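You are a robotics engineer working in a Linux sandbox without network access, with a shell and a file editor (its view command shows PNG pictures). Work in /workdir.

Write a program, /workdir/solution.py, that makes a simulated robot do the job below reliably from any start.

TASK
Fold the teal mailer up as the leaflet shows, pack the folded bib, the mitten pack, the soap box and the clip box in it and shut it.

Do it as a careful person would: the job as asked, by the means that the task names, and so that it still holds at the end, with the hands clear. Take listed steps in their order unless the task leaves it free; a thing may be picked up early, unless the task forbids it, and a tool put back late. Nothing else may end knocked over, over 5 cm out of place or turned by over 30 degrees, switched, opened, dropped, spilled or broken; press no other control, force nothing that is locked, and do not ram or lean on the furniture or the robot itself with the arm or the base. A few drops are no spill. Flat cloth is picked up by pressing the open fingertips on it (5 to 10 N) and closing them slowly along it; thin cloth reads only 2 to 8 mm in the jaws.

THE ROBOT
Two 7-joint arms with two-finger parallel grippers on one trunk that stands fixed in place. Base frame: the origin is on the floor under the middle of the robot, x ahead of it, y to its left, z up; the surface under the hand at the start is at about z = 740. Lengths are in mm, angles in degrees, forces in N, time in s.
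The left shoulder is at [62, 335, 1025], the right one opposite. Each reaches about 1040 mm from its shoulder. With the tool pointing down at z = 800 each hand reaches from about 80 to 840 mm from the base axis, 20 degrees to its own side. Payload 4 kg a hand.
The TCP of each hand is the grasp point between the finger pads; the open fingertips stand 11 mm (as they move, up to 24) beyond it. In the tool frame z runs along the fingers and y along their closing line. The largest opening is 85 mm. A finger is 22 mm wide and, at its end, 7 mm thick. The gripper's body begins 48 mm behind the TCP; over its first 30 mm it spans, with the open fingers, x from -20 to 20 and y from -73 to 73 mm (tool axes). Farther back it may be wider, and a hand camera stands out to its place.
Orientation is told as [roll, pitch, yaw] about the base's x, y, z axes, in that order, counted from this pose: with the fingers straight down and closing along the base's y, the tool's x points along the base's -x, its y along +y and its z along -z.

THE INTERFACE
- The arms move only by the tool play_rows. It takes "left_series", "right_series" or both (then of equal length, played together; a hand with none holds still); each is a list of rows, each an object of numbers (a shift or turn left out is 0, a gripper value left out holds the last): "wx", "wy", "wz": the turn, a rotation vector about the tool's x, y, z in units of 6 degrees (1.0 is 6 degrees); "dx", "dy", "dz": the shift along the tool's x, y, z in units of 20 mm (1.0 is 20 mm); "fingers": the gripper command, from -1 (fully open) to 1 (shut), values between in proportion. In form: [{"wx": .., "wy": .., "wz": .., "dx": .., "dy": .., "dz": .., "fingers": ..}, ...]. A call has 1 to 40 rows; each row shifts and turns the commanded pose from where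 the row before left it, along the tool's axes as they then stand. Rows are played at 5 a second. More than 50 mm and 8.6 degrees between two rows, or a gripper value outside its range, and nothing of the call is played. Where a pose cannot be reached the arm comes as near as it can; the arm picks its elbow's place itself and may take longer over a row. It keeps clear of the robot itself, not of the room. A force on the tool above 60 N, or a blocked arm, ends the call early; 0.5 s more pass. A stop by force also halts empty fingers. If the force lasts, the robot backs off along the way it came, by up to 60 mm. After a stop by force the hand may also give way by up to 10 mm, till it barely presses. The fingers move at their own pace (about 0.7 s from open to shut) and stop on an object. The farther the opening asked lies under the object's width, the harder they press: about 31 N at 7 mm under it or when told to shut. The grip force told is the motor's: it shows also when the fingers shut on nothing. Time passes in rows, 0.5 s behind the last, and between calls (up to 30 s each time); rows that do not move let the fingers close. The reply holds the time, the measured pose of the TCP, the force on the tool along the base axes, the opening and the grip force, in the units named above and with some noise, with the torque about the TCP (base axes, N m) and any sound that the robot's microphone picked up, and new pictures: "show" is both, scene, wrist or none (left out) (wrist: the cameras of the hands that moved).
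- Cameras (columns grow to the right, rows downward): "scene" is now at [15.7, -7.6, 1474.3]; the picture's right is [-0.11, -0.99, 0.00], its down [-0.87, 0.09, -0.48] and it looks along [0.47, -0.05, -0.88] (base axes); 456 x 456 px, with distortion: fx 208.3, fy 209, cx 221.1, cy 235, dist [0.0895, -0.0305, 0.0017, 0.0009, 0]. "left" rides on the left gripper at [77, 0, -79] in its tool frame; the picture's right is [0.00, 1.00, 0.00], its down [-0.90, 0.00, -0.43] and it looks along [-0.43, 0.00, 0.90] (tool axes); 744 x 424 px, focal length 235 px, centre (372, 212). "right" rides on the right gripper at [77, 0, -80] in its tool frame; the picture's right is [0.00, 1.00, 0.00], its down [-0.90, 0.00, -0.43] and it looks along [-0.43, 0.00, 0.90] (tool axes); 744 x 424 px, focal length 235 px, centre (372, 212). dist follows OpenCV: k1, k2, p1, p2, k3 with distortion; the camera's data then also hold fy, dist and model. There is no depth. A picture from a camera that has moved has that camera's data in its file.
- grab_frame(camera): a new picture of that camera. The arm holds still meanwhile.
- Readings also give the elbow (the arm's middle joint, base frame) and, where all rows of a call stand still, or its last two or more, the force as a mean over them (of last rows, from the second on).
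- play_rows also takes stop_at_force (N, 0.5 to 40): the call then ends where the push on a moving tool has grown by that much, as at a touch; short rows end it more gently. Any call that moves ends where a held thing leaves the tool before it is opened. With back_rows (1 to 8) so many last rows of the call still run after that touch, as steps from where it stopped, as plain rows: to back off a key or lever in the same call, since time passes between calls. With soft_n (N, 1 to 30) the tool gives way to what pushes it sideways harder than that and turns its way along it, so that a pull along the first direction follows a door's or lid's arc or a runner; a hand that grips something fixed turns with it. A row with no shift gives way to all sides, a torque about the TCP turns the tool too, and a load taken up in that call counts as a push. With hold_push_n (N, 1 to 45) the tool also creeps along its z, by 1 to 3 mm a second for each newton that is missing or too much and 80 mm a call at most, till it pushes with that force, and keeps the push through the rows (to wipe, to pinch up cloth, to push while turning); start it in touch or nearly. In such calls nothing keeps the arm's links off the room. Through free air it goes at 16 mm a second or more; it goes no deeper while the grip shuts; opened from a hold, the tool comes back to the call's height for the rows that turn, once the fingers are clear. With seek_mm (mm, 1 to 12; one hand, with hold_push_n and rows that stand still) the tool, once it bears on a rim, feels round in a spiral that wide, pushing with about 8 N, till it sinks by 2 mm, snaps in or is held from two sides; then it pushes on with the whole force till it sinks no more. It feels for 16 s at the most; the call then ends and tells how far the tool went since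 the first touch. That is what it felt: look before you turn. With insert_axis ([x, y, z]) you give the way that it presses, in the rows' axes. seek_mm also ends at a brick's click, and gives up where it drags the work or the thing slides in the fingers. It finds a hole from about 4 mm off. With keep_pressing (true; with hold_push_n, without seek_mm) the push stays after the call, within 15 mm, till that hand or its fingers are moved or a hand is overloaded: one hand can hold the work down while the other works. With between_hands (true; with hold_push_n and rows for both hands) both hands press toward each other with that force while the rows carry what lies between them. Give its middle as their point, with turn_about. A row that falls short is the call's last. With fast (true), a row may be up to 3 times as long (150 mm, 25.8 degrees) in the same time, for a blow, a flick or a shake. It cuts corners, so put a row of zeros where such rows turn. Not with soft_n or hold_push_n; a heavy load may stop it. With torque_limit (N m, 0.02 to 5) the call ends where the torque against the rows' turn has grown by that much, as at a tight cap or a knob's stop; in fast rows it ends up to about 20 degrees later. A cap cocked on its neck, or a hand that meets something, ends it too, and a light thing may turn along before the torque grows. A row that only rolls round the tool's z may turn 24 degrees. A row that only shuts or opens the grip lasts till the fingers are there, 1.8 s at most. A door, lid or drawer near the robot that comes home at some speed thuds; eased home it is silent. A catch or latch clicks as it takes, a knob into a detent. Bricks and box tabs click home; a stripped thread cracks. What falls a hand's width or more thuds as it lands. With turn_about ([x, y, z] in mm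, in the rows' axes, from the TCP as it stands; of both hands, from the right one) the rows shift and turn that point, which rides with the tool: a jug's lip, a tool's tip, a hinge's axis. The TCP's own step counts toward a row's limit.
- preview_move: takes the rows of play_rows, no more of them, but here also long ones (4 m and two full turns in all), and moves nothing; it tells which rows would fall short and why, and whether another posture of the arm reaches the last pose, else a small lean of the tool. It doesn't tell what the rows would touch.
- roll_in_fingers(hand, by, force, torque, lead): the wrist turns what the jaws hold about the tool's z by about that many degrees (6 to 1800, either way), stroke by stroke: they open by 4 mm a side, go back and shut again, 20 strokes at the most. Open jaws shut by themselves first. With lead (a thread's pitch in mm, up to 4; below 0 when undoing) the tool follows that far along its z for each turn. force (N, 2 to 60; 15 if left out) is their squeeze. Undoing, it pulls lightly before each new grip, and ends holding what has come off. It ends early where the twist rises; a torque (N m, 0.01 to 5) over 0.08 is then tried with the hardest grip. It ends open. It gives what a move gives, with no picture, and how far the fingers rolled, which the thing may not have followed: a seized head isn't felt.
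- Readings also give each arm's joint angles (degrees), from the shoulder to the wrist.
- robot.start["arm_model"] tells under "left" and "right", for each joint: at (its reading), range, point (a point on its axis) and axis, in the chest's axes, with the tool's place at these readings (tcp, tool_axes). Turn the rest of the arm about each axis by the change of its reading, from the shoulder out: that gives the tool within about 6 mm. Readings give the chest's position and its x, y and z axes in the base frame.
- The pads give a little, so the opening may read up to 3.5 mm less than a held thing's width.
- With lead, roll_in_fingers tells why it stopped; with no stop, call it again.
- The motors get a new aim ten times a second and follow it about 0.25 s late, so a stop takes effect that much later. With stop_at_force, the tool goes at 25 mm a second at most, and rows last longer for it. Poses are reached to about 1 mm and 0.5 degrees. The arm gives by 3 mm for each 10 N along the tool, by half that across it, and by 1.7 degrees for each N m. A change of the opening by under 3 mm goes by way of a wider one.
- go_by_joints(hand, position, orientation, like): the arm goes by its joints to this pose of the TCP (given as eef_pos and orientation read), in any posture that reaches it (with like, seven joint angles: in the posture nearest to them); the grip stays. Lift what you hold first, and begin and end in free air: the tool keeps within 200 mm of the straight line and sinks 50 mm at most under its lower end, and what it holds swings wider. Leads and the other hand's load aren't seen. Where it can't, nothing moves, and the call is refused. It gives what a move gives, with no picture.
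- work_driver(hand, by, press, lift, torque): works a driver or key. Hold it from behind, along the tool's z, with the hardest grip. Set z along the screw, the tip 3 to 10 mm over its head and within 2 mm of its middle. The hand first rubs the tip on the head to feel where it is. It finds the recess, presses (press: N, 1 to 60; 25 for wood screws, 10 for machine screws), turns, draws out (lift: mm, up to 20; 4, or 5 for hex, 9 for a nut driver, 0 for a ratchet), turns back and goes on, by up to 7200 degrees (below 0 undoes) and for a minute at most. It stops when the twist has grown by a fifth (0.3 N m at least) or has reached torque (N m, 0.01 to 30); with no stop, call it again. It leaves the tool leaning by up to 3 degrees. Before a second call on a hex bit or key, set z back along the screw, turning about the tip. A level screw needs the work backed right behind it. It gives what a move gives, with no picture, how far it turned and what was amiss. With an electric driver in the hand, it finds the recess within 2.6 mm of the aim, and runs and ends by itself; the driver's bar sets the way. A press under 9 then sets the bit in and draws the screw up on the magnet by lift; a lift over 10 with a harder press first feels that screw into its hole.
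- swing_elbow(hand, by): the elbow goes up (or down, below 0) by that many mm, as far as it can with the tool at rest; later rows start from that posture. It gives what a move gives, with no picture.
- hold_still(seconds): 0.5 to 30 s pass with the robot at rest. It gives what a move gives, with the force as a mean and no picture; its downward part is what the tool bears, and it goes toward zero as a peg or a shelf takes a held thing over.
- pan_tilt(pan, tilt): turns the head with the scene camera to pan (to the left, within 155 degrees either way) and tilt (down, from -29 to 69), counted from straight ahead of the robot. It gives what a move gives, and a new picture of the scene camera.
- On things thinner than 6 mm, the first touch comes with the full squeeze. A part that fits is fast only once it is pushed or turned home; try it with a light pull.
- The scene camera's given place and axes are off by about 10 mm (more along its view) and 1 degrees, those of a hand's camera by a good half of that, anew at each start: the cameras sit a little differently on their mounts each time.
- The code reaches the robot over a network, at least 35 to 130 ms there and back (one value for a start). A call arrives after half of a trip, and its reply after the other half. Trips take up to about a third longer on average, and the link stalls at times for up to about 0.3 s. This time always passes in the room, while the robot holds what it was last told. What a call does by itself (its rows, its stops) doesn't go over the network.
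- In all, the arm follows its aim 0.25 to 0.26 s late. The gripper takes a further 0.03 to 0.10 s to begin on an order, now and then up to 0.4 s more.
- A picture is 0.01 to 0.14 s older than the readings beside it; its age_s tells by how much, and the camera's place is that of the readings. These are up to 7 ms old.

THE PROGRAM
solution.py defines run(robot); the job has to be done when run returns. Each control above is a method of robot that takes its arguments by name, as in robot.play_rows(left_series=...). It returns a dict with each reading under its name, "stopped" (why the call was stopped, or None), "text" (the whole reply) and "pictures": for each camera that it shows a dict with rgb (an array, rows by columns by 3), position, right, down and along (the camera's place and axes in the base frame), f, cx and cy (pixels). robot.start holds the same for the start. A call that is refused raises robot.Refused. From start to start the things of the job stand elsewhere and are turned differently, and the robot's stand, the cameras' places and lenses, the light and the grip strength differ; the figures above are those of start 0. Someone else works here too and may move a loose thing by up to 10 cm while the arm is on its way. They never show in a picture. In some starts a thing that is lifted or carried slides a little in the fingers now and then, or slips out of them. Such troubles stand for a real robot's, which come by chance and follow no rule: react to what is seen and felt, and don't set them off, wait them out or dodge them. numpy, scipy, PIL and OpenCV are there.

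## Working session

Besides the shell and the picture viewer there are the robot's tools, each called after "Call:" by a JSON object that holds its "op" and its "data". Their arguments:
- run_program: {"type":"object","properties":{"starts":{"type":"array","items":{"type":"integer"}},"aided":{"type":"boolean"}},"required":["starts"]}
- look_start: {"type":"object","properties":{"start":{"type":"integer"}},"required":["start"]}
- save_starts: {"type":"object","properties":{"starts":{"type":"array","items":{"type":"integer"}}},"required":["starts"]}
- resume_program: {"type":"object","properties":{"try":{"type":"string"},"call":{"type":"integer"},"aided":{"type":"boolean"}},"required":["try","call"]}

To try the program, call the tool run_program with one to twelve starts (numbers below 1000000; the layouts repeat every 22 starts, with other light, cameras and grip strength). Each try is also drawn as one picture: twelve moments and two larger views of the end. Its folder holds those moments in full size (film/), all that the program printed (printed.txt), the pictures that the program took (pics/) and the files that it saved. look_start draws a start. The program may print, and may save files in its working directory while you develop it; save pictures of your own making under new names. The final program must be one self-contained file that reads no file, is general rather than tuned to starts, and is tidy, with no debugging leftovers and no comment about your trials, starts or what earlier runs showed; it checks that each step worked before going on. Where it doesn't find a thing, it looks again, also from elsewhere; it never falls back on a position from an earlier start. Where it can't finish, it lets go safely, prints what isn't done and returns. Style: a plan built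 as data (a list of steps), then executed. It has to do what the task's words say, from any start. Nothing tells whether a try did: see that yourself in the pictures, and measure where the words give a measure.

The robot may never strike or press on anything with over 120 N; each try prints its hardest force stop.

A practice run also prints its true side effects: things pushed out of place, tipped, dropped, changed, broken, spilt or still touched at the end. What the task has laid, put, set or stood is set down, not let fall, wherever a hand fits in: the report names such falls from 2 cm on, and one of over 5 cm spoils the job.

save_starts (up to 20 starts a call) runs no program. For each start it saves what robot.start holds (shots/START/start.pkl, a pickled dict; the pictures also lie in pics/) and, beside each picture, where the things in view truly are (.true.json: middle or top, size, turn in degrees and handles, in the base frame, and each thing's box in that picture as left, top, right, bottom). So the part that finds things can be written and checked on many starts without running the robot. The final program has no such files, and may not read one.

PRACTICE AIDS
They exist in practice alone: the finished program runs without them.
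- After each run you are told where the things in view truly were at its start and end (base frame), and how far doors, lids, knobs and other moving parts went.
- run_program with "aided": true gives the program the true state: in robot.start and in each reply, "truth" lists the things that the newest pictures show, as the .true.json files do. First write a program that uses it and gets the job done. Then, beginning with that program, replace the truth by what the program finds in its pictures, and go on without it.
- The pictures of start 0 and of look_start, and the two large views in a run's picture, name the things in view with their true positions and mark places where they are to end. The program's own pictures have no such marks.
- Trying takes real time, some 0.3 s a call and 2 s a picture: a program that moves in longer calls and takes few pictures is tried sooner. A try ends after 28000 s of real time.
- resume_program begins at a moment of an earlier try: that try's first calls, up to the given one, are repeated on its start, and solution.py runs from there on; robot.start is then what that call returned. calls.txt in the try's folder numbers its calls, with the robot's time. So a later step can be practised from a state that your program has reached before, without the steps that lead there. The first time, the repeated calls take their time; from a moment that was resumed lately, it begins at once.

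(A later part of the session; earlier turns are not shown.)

```bash
cd /workdir; cat src/a_model.py src/b_hands.py
```

```text
"""Folds a roll-end mailer, packs four things into it and shuts it.

Lengths are in mm and angles in degrees. The table frame has u to the robot's right, v ahead of it and z up
from the table top. A place is (u, v, angle) in that frame. The mailer's own frame lies in the middle of its
base, with v toward the lid. Moves on the mailer are written for the right hand and mirrored for the left.
"""
import re
from collections import namedtuple

import cv2
import numpy as np
from scipy.ndimage import gaussian_filter, map_coordinates
from scipy.optimize import least_squares, minimize
from scipy.spatial.transform import Rotation


class Trouble(Exception):
    """A step has not come out as it should."""


# ---------------------------------------------------------------- geometry

def rotation(axis, angle):
    x, y, z = np.asarray(axis, float) / np.linalg.norm(axis)
    cross = np.array([[0, -z, y], [z, 0, -x], [-y, x, 0]])
    return np.eye(3) + sin(angle) * cross + (1 - cos(angle)) * cross @ cross


def sin(angle):
    return np.sin(np.radians(angle))


def cos(angle):
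    return np.cos(np.radians(angle))


def wrap(angle, period=360):
    return (angle + period / 2) % period - period / 2


def ramp(x, xs, ys):
    return float(np.interp(x, xs, ys))


def sweep(first, last, step):
    return np.linspace(first, last, int(np.ceil(abs(last - first) / step)) + 1)


def laid(place, points):
    """Points of a thing's own frame, in the table frame."""
    return np.asarray(points, float) @ rotation((0, 0, 1), place[2]).T + [place[0], place[1], 0]


def seen_from(place, points):
    """Points of the table frame, in a thing's own frame."""
    return (np.asarray(points, float) - [place[0], place[1], 0]) @ rotation((0, 0, 1), place[2])


def grid(us, vs, z):
    return np.stack(np.broadcast_arrays(us[None, :], vs[:, None], float(z)), -1)


# ---------------------------------------------------------------- the mailer and the goods

CARD = 2.7
Panel = namedtuple('Panel', 'parent hinge axis outline')


def blank_panels():
    """The panels of the flat blank, parents first; outlines run counter-clockwise."""
    def whole(half):
        return half + [(-u, v) for u, v in half[::-1]]

    panels = {
        'base': (None, (0, 0), (1, 0), whole([(103.5, -60.5), (103.5, 60.5)])),
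        'front': ('base', (0, -60.5), (-1, 0), whole([(100.7, -123), (100.7, -60.5)])),
        'back': ('base', (0, 60.5), (1, 0), whole([(100.7, 60.5), (100.7, 124)])),
        'lid': ('back', (0, 124), (1, 0), whole([(92.4, 124), (92.4, 241.3)])),
        'tuck': ('lid', (0, 241.3), (1, 0), whole([(87.3, 241.3), (87.3, 276), (85.6, 284.4), (80.9, 291.6),
                                                   (73.7, 296.3), (65.3, 298)])),
    }
    for side, sign in (('right', 1), ('left', -1)):
        for name, parent, outline in (
                ('front ear', 'front', [(100.7, -121), (131.5, -119), (156.1, -105.5), (156.1, -67.5),
                                        (152.5, -63.5), (100.7, -63.5)]),
                ('back ear', 'back', [(100.7, 63.5), (152.5, 63.5), (156.1, 67.5), (156.1, 106.3),
                                      (131.5, 119.7), (100.7, 122)]),
                ('outer', 'base', [(103.5, -61.7), (166.7, -61.7), (166.7, 61.7), (103.5, 61.7)]),
                ('top', side + ' outer', [(166.7, -57.3), (173.7, -57.3), (173.7, 57.3), (166.7, 57.3)]),
                ('inner', side + ' top', [(173.7, -57), (233.8, -54.3), (233.8, 54.3), (173.7, 57)]),
                ('wing', 'lid', [(92.4, 127), (100, 127.5), (110, 132), (120, 139), (130, 149.5), (138, 161),
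                                 (145.8, 177), (145.8, 215.5), (92.4, 234)])):
            panels[f'{side} {name}'] = (parent, (sign * outline[0][0], 0), (0, -sign),
                                        [(sign * u, v) for u, v in outline[::sign]])
    return {name: Panel(parent, np.r_[hinge, CARD / 2], np.r_[axis, 0], np.array(outline, float))
            for name, (parent, hinge, axis, outline) in panels.items()}


PANELS = blank_panels()


def folded(angles):
    """Turn and shift that take each panel from the flat blank to where these crease angles put it."""
    poses = {}
    for name, panel in PANELS.items():
        turn, shift = poses.get(panel.parent, (np.eye(3), np.zeros(3)))
        bend = rotation(panel.axis, angles.get(name, 0))
        poses[name] = (turn @ bend, shift + turn @ (panel.hinge - bend @ panel.hinge))
    return poses


def on_card(name, angles, point):
    """Where a point of the flat blank lies once it is folded."""
    turn, shift = folded(angles)[name]
    return turn @ np.asarray(point, float) + shift


# Colours are log(red / green) and log(blue / green) under white light.
Good = namedtuple('Good', 'length width height colour banded')
GOODS = {
    'folded bib': Good(76, 44, 17, (0.24, -0.95), True),
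    'mitten pack': Good(70, 42, 17, (0.47, 0.14), True),
    'soap box': Good(64, 40, 18, (0.0, 0.0), False),
    'clip box': Good(66, 36, 17, (-0.29, 0.24), False),
}
BAND_COLOUR = (0.33, -0.52)


# ---------------------------------------------------------------- the arms

HANDS = ('left', 'right')
TOOL_AT_REST = np.diag([-1.0, 1.0, -1.0])
TABLE_AXES = rotation((0, 0, 1), -90)
MIRROR = np.diag([-1.0, 1.0, 1.0])

# A waypoint: the middle between the fingertips, the tool's axes, the opening, and mm to a row. None keeps a value.
To = namedtuple('To', 'tip turn width pace', defaults=(None, None, None, 30))
WAIT = To()


def other(hand):
    return HANDS[hand == 'left']


def finger_reach(width):
    """How far the fingertips stand beyond the TCP at this opening."""
    return np.sqrt(57.5 ** 2 - (37 - (85.4 - width) / 2) ** 2) - 33


def lean(toward, tilt, camera):
    """Tool axes: fingers down with the camera toward one bearing, then the hand leant toward another."""
    x = np.array([cos(camera), sin(camera), 0])
    upright = np.column_stack([x, np.cross([0, 0, -1], x), [0, 0, -1]])
    return rotation((-sin(toward), cos(toward), 0), tilt) @ upright


def upright(camera):
    return lean(0, 0, camera)


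class Arm:
    """Kinematics of one arm, used to pick its postures."""
    EASY = np.array([10, 45, -30, 80, 20, 70, 0.0])

    def __init__(self, model, chest):
        self.at, self.range = np.array(model['at']), np.array(model['range'])
        self.points, self.axes = np.array(model['point']) + chest, np.array(model['axis'])
        self.tcp = np.array(model['tcp']) + chest
        self.turn = Rotation.from_matrix(np.array(model['tool_axes']).T).as_matrix()

    def _miss(self, joints, position, turn):
        """The tool's error at these joint angles, and its Jacobian."""
        bend, shift, points, axes = np.eye(3), np.zeros(3), [], []
        for point, axis, angle in zip(self.points, self.axes, joints - self.at):
            points.append(bend @ point + shift)
            axes.append(bend @ axis)
            step = rotation(axis, angle)
            bend, shift = bend @ step, shift + bend @ (point - step @ point)
        tcp = bend @ self.tcp + shift
        error = np.r_[(position - tcp) / 300, Rotation.from_matrix(turn @ (bend @ self.turn).T).as_rotvec()]
        return error, np.vstack([np.cross(axes, tcp - np.array(points)).T / 300, np.array(axes).T])

    def posture(self, position, turn):
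        """Joint angles for a pose, and how awkward they are (over 100: the pose is out of reach)."""
        found = []
        for roll in (0, -120, 120):
            joints = np.r_[self.EASY[:6], roll]
            for _ in range(60):
                error, jacobian = self._miss(joints, position, turn)
                if abs(error).max() < 1e-4:
                    break
                step = jacobian.T @ np.linalg.solve(jacobian @ jacobian.T + 1e-3 * np.eye(6), error)
                step *= min(1, 0.3 / max(abs(step).max(), 1e-9))
                joints = np.clip(joints + np.degrees(step), *self.range.T)
            cost = 1e4 * np.linalg.norm(error) + max(0, abs(joints[6]) - 160) + 0.05 * abs(joints[2] + 30)
            found.append((joints, cost))
        return min(found, key=lambda pair: pair[1])


class Body:
    """The robot, told and read in the table frame."""

    def __init__(self, robot):
        self.robot, self.reading = robot, robot.start
        self.origin = np.array([0, 0, 740.0])
        chest = np.array(self.reading['chest position'])
        self.arms = {hand: Arm(self.reading['arm_model'][hand], chest) for hand in HANDS}
        self.aim = {hand: self.measured(hand) for hand in HANDS}
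        self.opening = {hand: 85.0 for hand in HANDS}
        self.sounds = ''

    def call(self, control, **arguments):
        try:
            self.reading = getattr(self.robot, control)(**arguments)
        except self.robot.Refused as refusal:
            raise Trouble(f'{control} was refused: {refusal}') from None
        self.sounds += ' '.join(re.findall(r'heard: (.*)', self.reading['text']))
        return self.reading

    def measured(self, hand):
        """The TCP's position and the tool's axes in the base frame."""
        turn = Rotation.from_euler('xyz', self.reading[hand + '_orientation'], degrees=True).as_matrix()
        return np.array(self.reading[hand + '_eef_pos'], float), turn @ TOOL_AT_REST

    def width(self, hand):
        return max(0.0, self.reading[hand + '_width'])

    def force(self, hand):
        return np.array(self.reading[hand + '_wrist_force']) @ TABLE_AXES

    def pose(self, hand):
        """The fingertips' middle and the tool's axes."""
        position, turn = self.measured(hand)
        tip = position + turn[:, 2] * finger_reach(self.width(hand))
        return (tip - self.origin) @ TABLE_AXES, TABLE_AXES.T @ turn

    def _tcp(self, tip, turn, width):
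        turn = TABLE_AXES @ turn
        return self.origin + TABLE_AXES @ tip - turn[:, 2] * finger_reach(width), turn

    def _stations(self, hand, way):
        """One TCP pose and opening for each row along the waypoints."""
        position, turn = self.aim[hand]
        width = self.opening[hand]
        tip = (position + turn[:, 2] * finger_reach(width) - self.origin) @ TABLE_AXES
        turn, stations = TABLE_AXES.T @ turn, []
        for to in way:
            shift = np.zeros(3) if to.tip is None else np.asarray(to.tip, float) - tip
            swing = np.zeros(3) if to.turn is None else Rotation.from_matrix(turn.T @ to.turn).as_rotvec()
            spread = 0 if to.width is None else to.width - width
            count = int(np.ceil(max(1, np.linalg.norm(shift) / to.pace - 1e-6,
                                    np.degrees(np.linalg.norm(swing)) / 8, abs(spread) / 25)))
            for _ in range(count):
                tip, width = tip + shift / count, width + spread / count
                turn = turn @ Rotation.from_rotvec(swing / count).as_matrix()
                stations.append((*self._tcp(tip, turn, width), width))
        return stations

    def _rows(self, hand, stations):
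        (position, turn), width, rows = self.aim[hand], self.opening[hand], []
        for next_position, next_turn, next_width in stations:
            shift = (next_position - position) @ turn / 20
            swing = Rotation.from_matrix(turn.T @ next_turn).as_rotvec(degrees=True) / 6
            rows.append(dict(zip(('dx', 'dy', 'dz', 'wx', 'wy', 'wz'), map(float, np.r_[shift, swing]))))
            if abs(next_width - width) > 1e-6:
                rows[-1]['fingers'] = float(np.clip(1 - 2 * next_width / 85, -1, 1))
            position, turn, width = next_position, next_turn, next_width
        return rows

    def go(self, hand, way, **options):
        """Moves a hand along waypoints. Tells whether a stop_at_force ended the move."""
        stations = self._stations(hand, way)
        while stations:
            batch = stations[:40]
            reply = self.call('play_rows', **{hand + '_series': self._rows(hand, batch)}, **options)
            stop = re.search(r'stopped in row (\d+)', reply['text']) if reply['stopped'] else None
            done = min(int(stop.group(1)), len(batch)) if stop else len(batch)
            self.aim[hand], self.opening[hand] = batch[done - 1][:2], batch[done - 1][2]
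            stations = stations[done:]
            if reply['stopped'] or 'hold_push_n' in options:
                self.aim[hand] = self.measured(hand)
            if reply['stopped'] and 'as much as was asked' in reply['text']:
                return True
            if reply['stopped'] and 'left the tool' not in reply['text']:
                raise Trouble(f'the {hand} hand was stopped: {reply["stopped"]}')
            if 'out of reach' in reply['text']:
                miss = np.linalg.norm(self.measured(hand)[0] - self.aim[hand][0])
                self.aim[hand] = self.measured(hand)
                if miss > 8:
                    raise Trouble(f'the {hand} hand cannot reach where it should go')
        return False

    def posture(self, hand, tip, turn, width):
        return self.arms[hand].posture(*self._tcp(np.asarray(tip, float), turn, width))

    def jump(self, hand, tip, turn):
        """Goes through free air by the joints, into the posture that suits the pose."""
        joints, _ = self.posture(hand, tip, turn, self.opening[hand])
        position, turn = self._tcp(np.asarray(tip, float), turn, self.opening[hand])
        orientation = Rotation.from_matrix(turn @ TOOL_AT_REST).as_euler('xyz', degrees=True)
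        self.call('go_by_joints', hand=hand, position=position.tolist(), orientation=orientation.tolist(),
                  like=joints.tolist())
        self.aim[hand] = self.measured(hand)
        if self.reading['stopped']:
            raise Trouble(f'the {hand} hand was stopped: {self.reading["stopped"]}')

    def dwell(self, seconds):
        for _ in range(int(np.ceil(seconds / 30))):
            self.call('hold_still', seconds=seconds / np.ceil(seconds / 30))


class Tool:
    """One hand at work in the frame of a thing, mirrored or not."""

    def __init__(self, body, hand, place=(0, 0, 0), mirrored=False):
        self.body, self.hand, self.place = body, hand, np.array(place, float)
        self.flip = MIRROR if mirrored else np.eye(3)
        self.axes = rotation((0, 0, 1), place[2]) @ self.flip
        self.unflip = np.diag([1.0, -1.0 if mirrored else 1.0, 1.0])

    def put(self, to):
        """A waypoint in the table frame."""
        return to._replace(tip=None if to.tip is None else laid(self.place, self.flip @ np.asarray(to.tip, float)),
                           turn=None if to.turn is None else self.axes @ to.turn @ self.unflip)

    @property
    def tip(self):
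        return self.flip @ seen_from(self.place, self.body.pose(self.hand)[0])

    @property
    def width(self):
        return self.body.width(self.hand)

    @property
    def force(self):
        return self.body.force(self.hand) @ self.axes

    def go(self, *way, **options):
        return self.body.go(self.hand, [self.put(to) for to in way], **options)

    def rise(self, height):
        if self.tip[2] < height - 2:
            self.go(To([*self.tip[:2], height]))

    def fly(self, to, height):
        """Rises to a safe height and crosses to above a waypoint, taking on its axes and opening."""
        self.rise(height)
        if to.width is not None and abs(to.width - self.body.opening[self.hand]) > 1:
            self.go(To(width=to.width))
        above = self.put(to._replace(tip=[*to.tip[:2], max(height, to.tip[2])]))
        self.body.jump(self.hand, above.tip, above.turn)

    def touch(self, tip, force):
        """Creeps toward a point till the push has grown by this force; tells whether it has."""
        return self.go(To(tip, pace=2), stop_at_force=force)

    def press(self, force, *way, keep=False):
        """Presses straight down with this force, while it moves along the waypoints."""
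        down = self.body.pose(self.hand)[1].T @ [0, 0, -1.0]
        self.go(*(way or [WAIT] * 6), hold_push_n=force, insert_axis=down.tolist(), keep_pressing=keep)

    def grip(self):
        self.go(To(width=0), WAIT, WAIT, WAIT)
        return self.width
```

```bash
cd /workdir; cat src/c_vision.py; cat dev/dbg.py; cat /tmp/run.py; cat dev/mk.sh
```

```text
# ---------------------------------------------------------------- seeing

def gripper_parts(width):
    """Corner points of convex pieces that cover a hand, from its fingertips' middle along the tool's axes."""
    gap, reach = width / 2, finger_reach(width)
    ring = [(cos(a), sin(a)) for a in range(0, 360, 45)]
    parts = [[(r * c, r * s, -reach - back) for back, r in ((48, 46), (150, 54), (340, 58)) for c, s in ring],
             [(x, y, -reach - back) for x in (-58, 102) for y in (-26, 26) for back in (68, 150)]]
    for side in (1, -1):
        for half, profile in ((12, [(gap, 0), (gap + 8, 0), (gap + 9, -38), (gap, -38)]),
                              (15, [(gap + 7, -8), (gap + 33, -48), (gap + 33, -58), (gap, -52)]),
                              (21, [(gap, -40), (gap + 33, -48), (73, -95), (37, -reach - 88), (5, -reach - 78)])):
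            parts.append([(x, side * y, z) for x in (-half, half) for y, z in profile])
    return [np.array(part, float) for part in parts]


class View:
    """A picture from a hand's camera. A lens holds that camera's errors: shift, turn and focal length."""

    def __init__(self, body, hand, lenses):
        picture = body.call('grab_frame', camera=hand)['pictures'][hand]
        self.hand, self.lenses = hand, lenses
        self.position = (np.array(picture['position']) - body.origin) @ TABLE_AXES
        axes = np.column_stack([picture[key] for key in ('right', 'down', 'along')])
        self.axes = Rotation.from_matrix(TABLE_AXES.T @ axes).as_matrix()
        self.focal, self.centre = picture['f'], np.array([picture['cx'], picture['cy']]) - 0.5
        rgb = np.asarray(picture['rgb'], np.float32)
        self.hidden = self._hands_in_view(body, rgb.shape[:2])
        self.rgb = rgb / self._table_colour(rgb)
        red, green, blue = np.moveaxis(gaussian_filter(self.rgb, (0.6, 0.6, 0)), -1, 0)
        self.teal = (green + blue) / 2 - red
        self.is_teal = (self.teal > 0.17 * (green + blue) + 0.015) & (abs(green - blue) < 0.3 * green)

    def _table_colour(self, rgb):
        pixels = rgb[::4, ::4][~self.hidden[::4, ::4]]
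        pale = pixels[np.ptp(pixels, axis=1) < 0.3 * pixels.max(1)]
        return np.median(pale[pale.sum(1) >= np.percentile(pale.sum(1), 60)], axis=0)

    def _hands_in_view(self, body, shape):
        mask = np.zeros(shape, np.uint8)
        for hand in HANDS:
            tip, turn = body.pose(hand)
            for part in gripper_parts(body.width(hand))[2 if hand == self.hand else 0:]:
                points = tip + part @ turn.T
                if ((points - self.position) @ self.axes[:, 2]).max() > 20:
                    pixels = np.clip(self.project(points), -3e4, 3e4).astype(np.int32)
                    cv2.fillConvexPoly(mask, cv2.convexHull(pixels), 1)
        return cv2.dilate(mask, np.ones((15, 15), np.uint8)) > 0

    def camera(self, lens=None):
        lens = self.lenses[self.hand] if lens is None else lens
        return (self.position + self.axes @ lens[:3],
                self.axes @ Rotation.from_rotvec(lens[3:6], degrees=True).as_matrix(),
                self.focal * (1 + lens[6] / 100))

    def project(self, points, lens=None):
        position, axes, focal = self.camera(lens)
        local = (points - position) @ axes
        return self.centre + focal * local[..., :2] / np.maximum(local[..., 2:], 4)

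    def rays(self, pixels):
        position, axes, focal = self.camera()
        return position, np.c_[(pixels - self.centre) / focal, np.ones(len(pixels))] @ axes.T

    def sample(self, image, pixels, outside=0.0, order=1):
        return map_coordinates(image, [pixels[..., 1], pixels[..., 0]], output=np.float32, order=order, cval=outside)

    def shows(self, pixels):
        return self.sample(self.hidden, pixels, outside=1, order=0) == 0

    def from_above(self, points):
        """The colours at a grid of points, and where they are seen."""
        pixels = self.project(points).astype(np.float32)
        return cv2.remap(self.rgb.astype(np.float32), pixels, None, cv2.INTER_LINEAR), self.shows(pixels)


class Card:
    """The mailer as the cameras see it: slabs with teal faces and folds, and brown cut edges."""

    def __init__(self):
        self.planes, self.brown, rims = {}, {}, []
        for index, (name, panel) in enumerate(PANELS.items()):
            creases = [p for p in PANELS.values() if p.parent == name] + [panel] * bool(panel.parent)
            planes, brown = [(0, 0, 1, CARD), (0, 0, -1, 0)], [False, False]
            for start, end in zip(panel.outline, np.roll(panel.outline, -1, axis=0)):
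                length = np.linalg.norm(end - start)
                along = (end - start) / length
                planes.append((along[1], -along[0], 0, along[1] * start[0] - along[0] * start[1]))
                brown.append(not any(abs((np.array([start, end]) - p.hinge[:2]) @ p.axis[1::-1]).max() < 0.1
                                     for p in creases))
                count = int(np.ceil(length / 4))
                rims += [(index, *(start + along * length * (k + 0.5) / count), z, *along, 0)
                         for k in range(count) for z in (0, CARD)]
            self.planes[name], self.brown[name] = np.array(planes, float), np.array(brown)
        rims = np.array(rims)
        self.panel, self.points, self.tangents = rims[:, 0].astype(int), rims[:, 1:4], rims[:, 4:]

    def rim(self, place, angles, chosen, ahead=0):
        """Chosen points on the panels' rims, in the table frame."""
        turns, shifts = map(np.array, zip(*folded(angles).values()))
        panel, flat = self.panel[chosen], self.points[chosen] + ahead * self.tangents[chosen]
        return laid(place, np.einsum('nij,nj->ni', turns[panel], flat) + shifts[panel])

    def hit(self, place, angles, start, rays):
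        """How deep each ray first meets the card, and whether it is teal there."""
        start, rays = seen_from(place, start), rays @ rotation((0, 0, 1), place[2])
        depth, teal = np.full(len(rays), np.inf), np.zeros(len(rays), bool)
        for name, (turn, shift) in folded(angles).items():
            normals = self.planes[name][:, :3] @ turn.T
            rate = rays @ normals.T + 1e-12
            cross = (self.planes[name][:, 3] - normals @ (start - shift)) / rate
            entries = np.where(rate < 0, cross, -np.inf)
            entry = entries.max(1)
            nearer = (entry < np.where(rate > 0, cross, np.inf).min(1)) & (entry > 0) & (entry < depth)
            depth[nearer], teal[nearer] = entry[nearer], ~self.brown[name][entries[nearer].argmax(1)]
        return depth, teal

    def borders(self, view, place, angles, names=PANELS):
        """The rim points at which the view should show teal ending: their indices, pixels and outward normals."""
        chosen = np.flatnonzero(np.isin(self.panel, [list(PANELS).index(name) for name in names]))
        points = self.rim(place, angles, chosen)
        pixels = view.project(points)
        along = view.project(self.rim(place, angles, chosen, ahead=1)) - pixels
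        scale = np.linalg.norm(along, axis=1)
        position, axes, focal = view.camera()
        depth = (points - position) @ axes[:, 2]
        keep = view.shows(pixels) & (depth > 30) & (scale * depth / focal > 0.3)
        chosen, pixels, depth = chosen[keep], pixels[keep], depth[keep]
        normals = along[keep, ::-1] * [1, -1] / scale[keep, None]
        (near_a, teal_a), (near_b, teal_b) = (self.hit(place, angles, *view.rays(pixels + side * normals))
                                              for side in (-0.5, 0.5))
        keep = (teal_a != teal_b) & (abs(np.minimum(near_a, near_b) - depth) < 6)
        return chosen[keep], pixels[keep], (normals * np.where(teal_a, 1, -1)[:, None])[keep]

    @staticmethod
    def _drop(view, pixels, normals, offsets):
        """How much the teal falls off outward, at these offsets along the normals."""
        line = pixels[:, None] + normals[:, None] * offsets[None, :, None]
        inner, outer = line - normals[:, None], line + normals[:, None]
        return (view.sample(view.teal, inner) - view.sample(view.teal, outer)) * view.shows(inner) * view.shows(outer)

    def _match(self, view, place, angles, reach):
        chosen, pixels, normals = self.borders(view, place, angles)
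        offsets = np.arange(-reach - 1, reach + 1.01, 0.25)
        drop = self._drop(view, pixels, normals, offsets)
        best = (drop * (1 - 0.5 * (offsets / (reach + 1)) ** 2)).argmax(1)
        peak = drop[np.arange(len(best)), best]
        weights = np.clip(drop - 0.6 * peak[:, None], 1e-9, None) * (abs(offsets - offsets[best, None]) < 2)
        offset = weights @ offsets / weights.sum(1)
        good = (peak > 0.035) & (abs(offset) < reach)
        return chosen[good], (pixels + normals * offset[:, None])[good], normals[good]

    def support(self, views, place, angles, names=PANELS):
        """For each border point that the views should show, from 0 to 1 how clearly they do."""
        drops = [self._drop(view, *self.borders(view, place, angles, names)[1:], np.array([-0.7, 0, 0.7])).max(1)
                 for view in views]
        return np.clip(np.concatenate(drops) / 0.07, 0, 1)

    def scan(self, views, place, angles, name, span):
        """The angle of one crease, within a span about its guess, that suits the views best."""
        names = [name]
        for child, panel in PANELS.items():
            if panel.parent in names:
                names.append(child)
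        trials = angles.get(name, 0) + sweep(-span, span, 1.5 if len(names) == 1 else 0.7)
        scores = [(self.support(views, place, {**angles, name: a}, names) - 0.3).sum() for a in trials]
        return float(trials[np.argmax(gaussian_filter(scores, 0.7))])

    def fit(self, views, place, angles, free=(), lenses=None, reaches=(6, 3, 2)):
        """Refines the place and the free crease angles; with lenses, the cameras' errors as well."""
        hands = sorted({view.hand for view in views}) if lenses else []
        start = np.r_[place, [angles.get(name, 0) for name in free], np.zeros(7 * len(hands))]
        spread = np.r_[30, 30, 10, [3] * len(free), [4, 4, 5, 0.6, 0.6, 0.6, 0.5] * len(hands)]

        def unpack(x):
            return (x[:3], {**angles, **dict(zip(free, x[3:]))},
                    dict(zip(hands, x[3 + len(free):].reshape(-1, 7))))

        def misses(x):
            place, angles, lens = unpack(x)
            return np.concatenate([
                ((view.project(self.rim(place, angles, chosen), lens.get(view.hand)) - found) * normals).sum(1)
                for view, (chosen, found, normals) in zip(views, matches)] + [0.3 * (x - start) / spread])

        x = np.concatenate([start[:3 + len(free)]] + [lenses[hand] for hand in hands])
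        for reach in reaches:
            matches = [self._match(view, *unpack(x)[:2], reach) for view in views]
            x = least_squares(misses, x, loss='cauchy', f_scale=reach / 4, x_scale=spread, max_nfev=12).x
            if lenses:
                lenses.update(unpack(x)[2])
        return unpack(x)[:2]

    def search(self, views, guess, angles, shift, swing):
        """The rough place, within a shift and a swing of the guess, at which the card covers the teal in view."""
        floor = grid(np.arange(-290, 291, 20.0), np.arange(-190, 391, 20.0), 0).reshape(-1, 3)
        probes = []
        for view in views:
            start = view.camera()[0]
            rays = laid(guess, floor) - start
            depth, _ = self.hit(guess, angles, start, rays)
            covered = np.isfinite(depth)
            near = cv2.dilate(covered.reshape(30, 30).astype(np.uint8), np.ones((5, 5), np.uint8)).ravel() > 0
            points = seen_from(guess, start + rays * np.where(covered, depth, 1)[:, None])
            vote = gaussian_filter(np.where(view.hidden, 0, 2.0 * view.is_teal - 1), 2)
            probes.append((view, vote, points[near], np.where(covered, 1.0, -1.0)[near]))
        best = np.array(guess, float)
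        for step, turn in ((16, 8), (4, 2)):
            shifts = grid(sweep(-shift, shift, step), sweep(-shift, shift, step), 0).reshape(-1, 3)
            trials = []
            for angle in best[2] + sweep(-swing, swing, turn):
                scores = sum(view.sample(vote, view.project(laid((*best[:2], angle), points) + shifts[:, None]))
                             @ signs for view, vote, points, signs in probes)
                trials.append((scores.max(), *(best[:2] + shifts[scores.argmax(), :2]), angle))
            best, shift, swing = np.array(max(trials)[1:]), step, turn
        return np.r_[best[:2], wrap(best[2])]


def teal_middle(views):
    """The middle of the largest patch of teal on the table, or None."""
    points = grid(np.arange(-700, 700, 5.0), np.arange(150, 1000, 5.0), CARD)
    votes = 0
    for view in views:
        pixels = view.project(points)
        votes = votes + (2 * view.sample(view.is_teal, pixels, order=0) - 1) * view.shows(pixels)
    count, labels, stats, _ = cv2.connectedComponentsWithStats((votes > 0).astype(np.uint8))
    if count < 2 or stats[1:, cv2.CC_STAT_AREA].max() * 25 < 30000:
        return None
    return points[labels == 1 + stats[1:, cv2.CC_STAT_AREA].argmax()].mean(0)


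def table_edge(views, place):
    """The table's near edge by the mailer, as a place on it whose v points into the table, or None."""
    best = (0, None)
    for angle in np.arange(-50, 50.1, 1.0):
        depths = np.arange(-330, 0, 2.0)
        points = laid((*place[:2], angle), grid(np.arange(-330, 331, 10.0), depths, 0))
        rises, counts = 0, 0
        for view in views:
            rgb, seen = view.from_above(points)
            seen &= view.sample(view.is_teal, view.project(points), order=0) == 0
            light = np.log(rgb.mean(-1) + 0.03)
            usable = seen[4:] & seen[:-4] & (rgb[4:].min(-1) > 0.6)
            rises = rises + (np.clip(light[4:] - light[:-4], -0.1, 0.35) * usable).sum(1)
            counts = counts + seen[4:].sum(1)
        scores = gaussian_filter(rises / (counts + 20), 1.5)
        if scores.max() > best[0]:
            best = (scores.max(), np.r_[laid((*place[:2], angle), [0, depths[2 + scores.argmax()], 0])[:2], angle])
    return best[1] if best[0] > 0.06 else None


def likeness(rgb, good):
    """Two maps: how much each colour stands out as the top of this good, and how well it tells it from others."""
    logs = np.log(gaussian_filter(rgb, (0.7, 0.7, 0)) + 0.02)
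    tint = logs[..., ::2] - logs[..., 1:2]

    def near(colour):
        return np.exp(-((tint - colour) ** 2).sum(-1) / (2 * (0.08 + 0.22 * np.linalg.norm(colour)) ** 2))

    own, light = near(good.colour), logs.max(-1)
    if not any(good.colour):
        return 3 * np.maximum(light, -0.7), own
    body = np.maximum(own, near(BAND_COLOUR)) if good.banded else own
    return body * np.clip(1.3 + light, 0, 1.3), own


def good_score(maps, good, trials):
    """How well the top of a good fits maps from likeness() at trial places, given in the maps' own mm."""
    stands_out, own, seen, pitch = maps
    half = np.array([good.length, good.width]) / 2
    turns = np.stack([[cos(trials[:, 2]), sin(trials[:, 2])], [-sin(trials[:, 2]), cos(trials[:, 2])]])

    def at(image, points):
        cells = (np.einsum('pi,ijn->npj', points, turns) + trials[:, None, :2]) / pitch
        return map_coordinates(image, [cells[..., 1], cells[..., 0]], output=np.float32, order=1, mode='nearest')

    spread, gap, steps, visible = np.linspace(-0.85, 0.85, 9), 1 + 1.2 * pitch, [], 1
    for normal in np.array([(1, 0), (-1, 0), (0, 1), (0, -1)]):
        side = (normal + spread[:, None] * normal[::-1]) * half
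        steps.append(np.tanh(at(stands_out, side - gap * normal) - at(stands_out, side + gap * normal)).mean(1))
        visible = visible * at(seen, side + gap * normal).min(1)
    ends = np.array([(u, v) for u in (-0.85, -0.7, 0.7, 0.85) for v in (-0.7, 0, 0.7)]) * half
    return (np.mean(steps, axis=0) + np.min(steps, axis=0)) / 2 * at(own, ends).mean(1) * visible


def find_good(views, name, middle, reach, floor=0.0):
    """The best place of a good within reach (u, v) of a middle, and a score; over 0.2 it is there."""
    good, best = GOODS[name], (None, 0)
    pitch = 1.0 if max(reach) < 150 else 2.0
    corner = np.asarray(middle[:2], float) - reach - 50
    us, vs = (np.arange(0, 2 * side + 100, pitch) for side in reach)
    for view in views:
        rgb, seen = view.from_above(grid(corner[0] + us, corner[1] + vs, floor + good.height))
        maps = (*likeness(rgb, good), seen.astype(np.float32), pitch)
        mark = maps[1] if any(good.colour) else np.minimum(
            np.hypot(*np.gradient(gaussian_filter(maps[0], 1))) / pitch, 0.05) * maps[1]
        mark = gaussian_filter(mark * seen, 18 / pitch)
        peaks = np.argwhere((mark == cv2.dilate(mark, np.ones((15, 15)))) & seen & (mark > 0.2 * mark.max()))
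        for row, column in sorted(peaks, key=lambda cell: -mark[tuple(cell)])[:3 if any(good.colour) else 12]:
            offsets = sweep(-18, 18, 3)
            trials = np.stack(np.meshgrid(us[column] + offsets, vs[row] + offsets, np.arange(0, 180, 7.5)),
                              -1).reshape(-1, 3)
            start = trials[good_score(maps, good, trials).argmax()]
            tuned = minimize(lambda x: -good_score(maps, good, x[None])[0], start, method='Nelder-Mead',
                             options=dict(initial_simplex=start + 2 * np.eye(4, 3), xatol=0.1, maxfev=80))
            place = tuned.x + [*corner, 0]
            if -tuned.fun > best[1] and (abs(place[:2] - middle[:2]) <= reach).all():
                best = (place, -tuned.fun)
    return best


def bare_table(views, points):
    """Which points of a grid on the table top any view shows as bare table."""
    bare = False
    for view in views:
        rgb, seen = view.from_above(points)
        light = gaussian_filter(np.log(rgb.mean(-1) + 0.03), 0.7)
        bare = bare | (seen & (rgb.min(-1) > 0.65) & (np.ptp(rgb, axis=-1) < 0.12)
                       & (np.hypot(*np.gradient(light)) < 0.04))
    return bare


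import pickle, time
np.set_printoptions(suppress=True, precision=1, linewidth=200)
class Snap:
    """what a View needs, for offline use"""
    def __init__(s, reading, origin): s.reading, s.origin = reading, origin
    def call(s, *a, **k): return s.reading
    measured, width, pose = Body.measured, Body.width, Body.pose
def camera_at(u,v,z,camera,tilt):
    turn=upright(camera)@rotation((0,1,0),tilt)
    return To(np.array([u,v,z])-turn@[77,0,-90],turn,85)
def run(robot):
    b=Body(robot); out=[]
    def snap(h,tag):
        r=b.call('grab_frame',camera=h); out.append((h,tag,r))
    t0=time.time()
    for tag,spot in (('near',(230,400,400,270,0)),('far',(230,600,380,270,0))):
        for h in HANDS: Tool(b,h,mirrored=h=='left').fly(camera_at(*spot),230)
        for h in HANDS: snap(h,tag)
    pickle.dump(out,open('views.pkl','wb')); print(time.time()-t0,b.reading['time_s'])
#!/bin/bash
# final: dev/mk.sh </dev/null ; dev: stdin is appended after dev/dbg.py
cd /workdir; cat src/*.py dev/dbg.py - > solution.py
```

```bash
cd /workdir; cat dev/lib.py | cut -c1-220 | grep -v '^ARM_MODEL'; echo ------; cat dev/paths.py
```

```text
import numpy as np, pickle, re
from scipy.spatial.transform import Rotation as Rot
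R0 = np.diag([-1.0, 1.0, -1.0])
HANDS=('left','right')
def unit(v):
    v=np.asarray(v,float); return v/np.linalg.norm(v)
def tip_len(w):
    return 11+np.sqrt(57.5**2-(37-(85.4-w)/2)**2)-44
def frame(z, x):
    """tool axes: z along fingers, x (camera side) as near to x as can be"""
    z=unit(z); x=np.asarray(x,float); x=unit(x-z*(x@z))
    return np.column_stack([x,np.cross(z,x),z])
def lean(az, tilt, cam):
    """hand body leans toward azimuth az by tilt; camera toward azimuth cam (before leaning)"""
    a=np.radians(az); c=np.radians(cam)
    R=frame([0,0,-1],[np.cos(c),np.sin(c),0])
    return Rot.from_rotvec(np.radians(tilt)*np.array([-np.sin(a),np.cos(a),0])).as_matrix()@R
CH=np.array([0,0,1024.8])
def rodr(a,t):
    K=np.array([[0,-a[2],a[1]],[a[2],0,-a[0]],[-a[1],a[0],0]]); return np.eye(3)+np.sin(t)*K+(1-np.cos(t))*K@K
class Arm:
    def __init__(s,m):
        s.at=np.array(m['at']); s.rng=np.array(m['range']); s.P=np.array(m['point'])+CH
        s.A=np.array(m['axis']); s.A/=np.linalg.norm(s.A,axis=1)[:,None]
        s.tcp=np.array(m['tcp'])+CH; s.R=Rot.from_matrix(np.array(m['tool_axes']).T).as_matrix()
    def fk(s,q):
        R=np.eye(3); t=np.zeros(3); P=[]; A=[]
        for i in range(7):
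            P.append(R@s.P[i]+t); A.append(R@s.A[i])
            Q=rodr(s.A[i],np.radians(q[i]-s.at[i])); t=t+R@(s.P[i]-Q@s.P[i]); R=R@Q
        return R@s.tcp+t,R@s.R,np.array(P),np.array(A)
    def ik(s,p,R,q,it=60,ref=None):
        q=np.array(q,float)
        for _ in range(it):
            x,S,P,A=s.fk(q)
            e=np.r_[(p-x)/300,Rot.from_matrix(R@S.T).as_rotvec()]
            J=np.vstack([np.cross(A,x-P).T/300,A.T])
            Ji=J.T@np.linalg.inv(J@J.T+1e-3*np.eye(6)); d=Ji@e
            if ref is not None: d+=0.1*(np.eye(7)-Ji@J)@np.radians(ref-q)
            d*=min(1,0.3/max(abs(d).max(),1e-9))
            q=np.clip(q+np.degrees(d),s.rng[:,0],s.rng[:,1])
            if ref is None and abs(e).max()<1e-4: break
        x,S,P,A=s.fk(q)
        return q,np.linalg.norm(p-x),np.degrees(np.linalg.norm(Rot.from_matrix(R@S.T).as_rotvec()))
SEED={'left':np.array([10,45,-30,80,20,70,0.]),'right':np.array([10,45,-30,80,20,70,0.])}
def posture(arm,h,p,R):
    best=None
    for j7 in (0,-120,120):
        q=SEED[h].copy(); q[6]=j7
        q,ep,ea=arm.ik(p,R,q)
        c=ep+ea*5+max(0,abs(q[6])-160)+abs(q[2]+30)*0.05
        if best is None or c<best[0]: best=(c,q,ep,ea)
    return best[1:]
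class Bot:
    def __init__(s, robot):
        s.robot=robot; s.r=robot.start
        s.cmd={h:s.meas(h) for h in HANDS}
        s.w={h:(s.r[h+'_width'] if s.r[h+'_width']>2 else 0) for h in HANDS}
        s.O=np.array([0,0,740.]); s.B=np.eye(3); s.n=0; s.strict=True; s.log=True; s.joints=False
        s.arm={h:Arm(ARM_MODEL[h]) for h in HANDS}
    def meas(s,h):
        r=s.r
        return np.array(r[h+'_eef_pos'], float), Rot.from_euler('xyz', r[h+'_orientation'], degrees=True).as_matrix() @ R0
    def setbox(s,x,y,yaw):
        s.O=np.array([x,y,740.]); s.B=Rot.from_euler('z',yaw,degrees=True).as_matrix()
    def truthbox(s):
        if not any(t['name']=='teal mailer' for t in s.r.get('truth',[])): s.see()
        for t in s.r['truth']:
            if t['name']=='teal mailer': s.setbox(t['centre'][0],t['centre'][1],t['yaw'])
    def tip(s,h):
        p,R=s.meas(h)
        return s.B.T@(p+R[:,2]*tip_len(max(0,s.r[h+'_width']))-s.O)
    def force(s,h): return s.B.T@np.array(s.r[h+'_wrist_force'])
    def rows(s,h,wps):
        """wps: (tip in box frame, R in box frame or None, width or None, speed mm/row)"""
        p,R=s.cmd[h]; w=s.w[h]; out=[]
        for wp in wps:
            wp=list(wp)+[None]*(4-len(wp))
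            t,S,w2,sp=wp
            S=R if S is None else s.B@S
            w2=w if w2 is None else w2
            sp=sp or 30
            t0=p+R[:,2]*tip_len(w)
            t1=t0 if t is None else s.O+s.B@np.array(t,float)
            rv=Rot.from_matrix(R.T@S).as_rotvec()
            n=int(max(1,np.ceil(np.linalg.norm(t1-t0)/sp-1e-6),np.ceil(np.degrees(np.linalg.norm(rv))/8), np.ceil(abs(w2-w)/25)))
            Ra=R; wa=w
            for i in range(1,n+1):
                Ri=Ra@Rot.from_rotvec(rv*i/n).as_matrix(); wi=wa+(w2-wa)*i/n
                pi=t0+(t1-t0)*i/n-Ri[:,2]*tip_len(wi)
                out.append((pi,Ri,wi)); p,R,w=pi,Ri,wi
        return out
    def go(s,left=None,right=None,tag='',again=True,**kw):
        ser={h:s.rows(h,w) for h,w in (('left',left),('right',right)) if w}
        n=max(len(v) for v in ser.values())
        for h in ser: ser[h]+= [ser[h][-1]]*(n-len(ser[h]))
        show=kw.pop('show','none')
        for k in range(0,n,40):
            args={}
            for h in ser:
                p,R=s.cmd[h]; rows=[]
                for (q,S,w) in ser[h][k:k+40]:
                    d=R.T@(q-p)/20; a=np.degrees(Rot.from_matrix(R.T@S).as_rotvec())/6
                    row=dict(dx=d[0],dy=d[1],dz=d[2],wx=a[0],wy=a[1],wz=a[2])
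                    if w!=s.w[h]: row['fingers']=float(np.clip(1-2*w/85,-1,1))
                    rows.append(row); p,R=q,S; s.w[h]=w
                s.cmd[h]=(p,R); args[h+'_series']=rows
            s.r=s.robot.play_rows(**args,show=(show if k+40>=n else 'none'),**kw); s.n+=1
            if s.r['stopped'] and 'left the tool' in s.r['text'] and again:
                for h in ser: s.cmd[h]=s.meas(h)
                return s.go(left=left,right=right,tag=tag,again=False,show=show,**kw)
            if 'out of reach' in s.r['text'] and s.strict: raise RuntimeError(s.extra())
            if s.r['stopped']:
                for h in ser:
                    s.cmd[h]=s.meas(h)
                    if s.w[h]==0 and s.r[h+'_width']>1: s.w[h]=s.r[h+'_width']
                break
        for h in ser:
            p,R=s.meas(h); q,S=s.cmd[h]
            e=s.B.T@(p-q); ea=np.degrees(np.linalg.norm(Rot.from_matrix(R.T@S).as_rotvec()))
            if s.log: print(f"{s.n} {tag} {h[0]} tip{np.round(s.tip(h),1)} e{np.round(e,1)} {ea:.1f} F{np.round(s.force(h),1)} w{s.r[h+'_width']}"+(f" oF{np.round(s.force(HANDS[h=='left']),1)}" if len(ser)==1 else ''), f
            elif s.r['stopped'] and 'stop_at_force' not in kw: print(s.n,'STOP',h,s.extra())
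            if np.linalg.norm(e)>2+np.linalg.norm(s.force(h))/1.2 or ea>4 or 'hold_push_n' in kw or 'soft_n' in kw: s.cmd[h]=(p,R)
        return s.r
    def jump(s,h,t,S,w=None):
        if w is not None and w!=s.w[h]:
            lg=s.log; s.log=False; s.go(**{h:[(None,None,w)]}); s.log=lg
        R=s.B@S; p=s.O+s.B@np.array(t,float)-R[:,2]*tip_len(s.w[h])
        q,ep,ea=posture(s.arm[h],h,p,R)
        o=Rot.from_matrix(R@R0).as_euler('xyz',degrees=True)
        s.r=s.robot.go_by_joints(hand=h,position=[float(v) for v in p],orientation=[float(v) for v in o],like=[float(v) for v in q]); s.n+=1
        s.cmd[h]=s.meas(h)
        if s.log or ep>1: print(s.n,'jump',h,np.round(s.tip(h),1),np.round(q),round(ep,1),np.round(s.r[h+'_joint angles']),s.extra())
    def extra(s):
        return ' | '.join(l for l in s.r['text'].split('\n') if not re.match(r'(stopped in row \d+ \(\w+ hand\): the force on the tool changed|left_|right_|time_s|chest|head|left joints|right joints)',l))[:200]
    def see(s,tag='',cam='scene'):
        s.r={**s.r,**s.robot.grab_frame(camera=cam)}; s.n+=1
        s.angles(tag)
    def angles(s,tag=''):
        ab=lambda n:''.join(w[0] for w in n.split()[2:]).upper().replace('WT','T')
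        T=s.r.get('truth',[])
        m=[t for t in T if t['name']=='teal mailer']
        print('   ',s.n,tag,('%d,%d,%d y%d t%d'%(*m[0]['centre'],m[0]['yaw'],m[0]['tilt'])) if m else '',' '.join(f"{ab(t['name'])}={t['now']:.0f}" for t in sorted(T,key=lambda t:t['name']) if 'now' in t and abs(t['now']
np.set_printoptions(suppress=True)
def ang(b,name):
    for t in b.r.get('truth',[]):
        if t['name']=='teal mailer '+name: return t['now']
def mf(b,h):
    return b.B.T@np.array(b.r.get(h+'_mean force',b.r[h+'_wrist_force']))
def hold(b,h,u,v,n=25,z=14):
    b.go(**{h:[((u,v,z),)]})
    b.go(**{h:[((u,v,-10),None,None,2)]},stop_at_force=6)
    ax=b.cmd[h][1].T@np.array([0,0,-1.])
    b.go(**{h:[(None,)]*6},hold_push_n=n,keep_pressing=True,insert_axis=[float(a) for a in ax])
def up(b,h,z):
    for _ in range(2):
        t=b.tip(h); b.go(**{h:[((t[0],t[1],z),)]})
        if not b.r['stopped']: break
def front_path(u,R,a0,a1,r=46,step=6,half=11):
    """tip waypoints pushing the front wall from a0 to a1"""
    z=R[:,2]; al=np.arctan2(z[1],-z[2]); out=[]
    n=np.array([0,np.cos(al),np.sin(al)])
    cs=[sx*11*R[:,0]+sy*7.5*R[:,1] for sx in(-1,1) for sy in(-1,1)]
    for a in np.linspace(a0,a1,int(abs(a1-a0)/step)+2):
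        A=np.radians(a); e=np.array([0,-np.cos(A),np.sin(A)]); N=np.array([0,np.sin(A),np.cos(A)])
        H=np.array([u,-60.5,1.35])-1.35*N
        if A<np.pi/2-al: p=H+62*e+(62-r)*np.array([0,np.sin(al),-np.cos(al)])-n*max(c@n for c in cs)
        else: p=H+r*e-max(cs,key=lambda c:c@N)*[0,1,1]
        out.append((p,R,None,8))
    return out
def rotm(axis,deg): return Rot.from_rotvec(unit(axis)*np.radians(deg)).as_matrix()
def arc(H,axis,t0,R0_,a0,a1,step=6,w=None):
    """waypoints of a tool pose (given at angle 0) turned about a hinge"""
    H=np.array(H,float); out=[]
    for a in np.linspace(a0,a1,int(abs(a1-a0)/step)+2)[1:]:
        Q=rotm(axis,a); out.append((H+Q@(np.array(t0,float)-H),Q@R0_,w,20))
    return out
def campose(u,v,z,cam,tilt=25):
    R=lean(0,0,cam)@rotm((0,1,0),tilt)
    return np.array([u,v,z])-R@np.array([77,0,-79-11]),R
------
def support(R,n,w=0):
    """the fingertip corner that leads along n, from the middle between the tips"""
    return max((sx*11*R[:,0]+sy*(w/2+7)*R[:,1] for sx in(-1,1) for sy in(-1,1)),key=lambda c:c@n)
def lead(R,n,w=0): return support(R,n,w)@n
def on_panel(name,angles,point,R):
    """where the shut fingertip stands when it bears on the outer face of a panel at this point of the flat blank"""
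    Q,t=placed(angles)[name]; n=Q[:,2]
    return Q@np.r_[point,0]+t-n*lead(R,n)
def mix(a,xs,ys): return float(np.interp(a,xs,ys))
def mirror(wps,s):
    if s>0: return wps
    M=np.diag([-1.,1,1])
    return [(None if w[0] is None else M@np.array(w[0],float),*[(None if x is None else M@x@np.diag([1.,-1,1])) for x in w[1:2]],*w[2:]) for w in wps]
def back_ear(a,bw=90):
    K=[-15,40,80,120,150]
    R=lean(mix(a,K,[12,-10,-35,-60,-75]),mix(a,K,[52,52,44,33,31]),mix(a,K,[195,205,215,225,230]))
    return on_panel('right back ear',{'back':bw,'right back ear':a},(143,60.5+mix(a,[50,120],[22,38])),R),R
def front_ear(a,fw=88):
    R=lean(0,0,mix(a,[60,160],[200,250]))
    return on_panel('right front ear',{'front':fw,'right front ear':a},(143,-60.5-38),R),R
def lid_push(a):
    R=lean(mix(a,[40,70],[-8,0]),mix(a,[110,135],[45,30]),90); Q,t=placed({'back':a})['tuck']
    if a<90:
        E=Q@[45,298,0]+t; return E+[-14,mix(a,[36,44],[24,14]),-24],R
    return on_panel('tuck',{'back':a},(35,mix(a,[105,135],[272,110])),R),R
def steps(a0,a1,step): return np.linspace(a0,a1,int(np.ceil(abs(a1-a0)/step))+1)
def clamp(a,u=80,d=16,w=50):
    """open jaws, leaning toward the robot, the lower finger under the front edge, which is raised by a about the back crease"""
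    R=lean(-90,30,180)
    E=np.array([u,60.5,1.35])+rotm((-1,0,0),a)@[0,-183.5,0]
    return E+R[:,2]*d+np.array([0,np.cos(np.radians(30)),0.5])*(w/2-1),R,w,12
def wall_grip(u,base,wall,r=39,lift=(0,0,0),cam=180):
    """the tool on the front wall, with the base raised about the back crease and the wall at this angle from the table"""
    H=np.array([u,60.5,1.35])+rotm((-1,0,0),base)@[0,-121,0]
    return H+rotm((-1,0,0),wall)@[0,-r,0]+lift,lean(-90,90-wall,cam)
def flap_push(a,v=-28):
    """shut finger under the side flap, a degrees round the side crease"""
    R=lean(0,mix(a,[20,80],[50,25]),-90); A=np.radians(a); n=np.array([-np.sin(A),0,np.cos(A)])
    return np.array([103.5,v,1.35])+mix(a,[8,30],[120,110])*np.array([np.cos(A),0,np.sin(A)])-n*lead(R,n),R
def straddle(inner,outer,z,v=0):
    """open jaws across the side wall; the faces of the pads stand at these u"""
    return np.array([(inner+outer)/2,v,z]),lean(0,0,-90),outer-inner,6
def front_push(a,u=-20):
    R=lean(0,15,180); Q,t=placed({'front':a})['front']
    if a<90:
        E=Q@[u,-123,0]+t; return np.array([u,E[1]-9,mix(a,[50,90],[42,52])]),R
    return on_panel('front',{'front':a},(u,-60.5-48),R),R
def roll_down(a,outer=106):
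    A=np.radians(a); return straddle(96.5-52*np.cos(A)-1.35*np.sin(A),outer,64-52*np.sin(A)+1.35*np.cos(A))
def wing(a):
    K=[-15,60,110,150]
    R=lean(mix(a,K,[20,0,-45,-80]),mix(a,K,[28,28,22,20]),mix(a,K,[195,205,220,240]))
    ang={'back':mix(a,[60,130],[90,86]),'lid':mix(a,[-10,10,90,150],[0,6,0,-7]),'right wing':a}
    return on_panel('right wing',ang,(92.4+41,124+68),R),R
def wing_ang(a): return {'back':mix(a,[60,130],[90,86]),'lid':mix(a,[-10,10,90,150],[0,6,0,-7]),'right wing':a}
def tuck_press(a,bw=86,u=20):
    R=lean(0,0,270); Q,t=placed({'back':bw,'tuck':a})['tuck']
    E=Q@[u,298,1.35]+t
    if a<=90: return E+[0,0,1.35*np.sin(np.radians(a))],R
    return Q@[u,298-11,0]+t+[0,-11,0],R
def close_lid(lam,tuck=None,w=85,u=35,bw=88):
    r=mix(lam,[50,80],[65,90])
    T=placed({'back':bw,'lid':180-bw-lam,'tuck':tuck or 90}); Q,t=T['lid']; P=Q@[u,124+r,0]+t
    if tuck is not None:
        Q,t=T['tuck']; a=Q@[u,241.3,0]+t; e=Q@[u,298,0]+t
        f=e if e[2]>P[2] else a+(e-a)*(a[2]-P[2])/(a[2]-e[2])
        w=min(85,P[1]-f[1])
    return P-[0,w/2,0],lean(0,0,180),w,8
def wall_pin():
    R=lean(0,30,0); return np.array([104.85,-12,65.9])+R[:,0]*5,R
def wing_ang(a): return {'back':mix(a,[-10,10,90,130],[90,92,92,88]),'lid':mix(a,[-10,15,60,90,150],[0,9,8,3,-7]),'right wing':a}
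def wing(a):
    K=[-15,60,110,160]
    R=lean(mix(a,K,[20,0,-45,-80]),mix(a,K,[28,28,24,24]),mix(a,K,[195,205,220,240]))
    return on_panel('right wing',wing_ang(a),(92.4+mix(a,[60,120],[44,40]),124+56),R),R
def wall_hold(tilt=35):
    return np.array([100,-34,36.]),lean(-90,tilt,270)
def wing(a):
    K=[-15,60,110,160]
    R=lean(mix(a,K,[45,15,-35,-75]),mix(a,K,[35,35,32,30]),mix(a,K,[205,205,205,215]))
    return on_panel('right wing',wing_ang(a),(92.4+mix(a,[60,120],[44,40]),124+58),R),R
def wall_hold(tilt=40,v=-14,z=44):
    return np.array([100,v,z]),lean(-90,tilt,270)
def wing(a):
    K=[-15,60,110,160]
    R=lean(mix(a,K,[25,10,-35,-75]),mix(a,K,[35,35,32,30]),mix(a,K,[200,205,205,215]))
    return on_panel('right wing',wing_ang(a),(92.4+mix(a,[60,120],[44,40]),124+58),R),R
def tuck_press(a,u=38):
    R=lean(0,0,270+22); Q,t=placed({'back':mix(a,[90,140],[89,86]),'lid':mix(a,[40,90,150],[3,0,-4]),'tuck':a})['tuck']
    if a<=90: return Q@[u,298,1.35]+t+[0,0,1.35*np.sin(np.radians(a))],R
    return Q@[u,298-mix(a,[90,120],[20,14]),0]+t+[0,-20,0],R
def pinch_lid(lam,tuck,u=35,bw=90):
    """open jaws astride the tuck crease, one tip on the lid and one on the tuck"""
    w=mix(lam,[45,65],[62,44]); Q,t=placed({'back':bw,'lid':180-bw-lam})['lid']
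    r=w*np.sin(np.radians(tuck-lam))/np.sin(np.radians(tuck))
    return Q@[u,241.3+1.35*np.tan(np.radians(tuck/2))-r,0]+t-[0,w/2,0],lean(0,0,180),w,6
def press_lid(lam,u=35,bw=90,r=62):
    Q,t=placed({'back':bw,'lid':180-bw-lam})['lid']
    return Q@[u,124+r,0]+t-[0,42.5,0],lean(0,0,180),85,6
```

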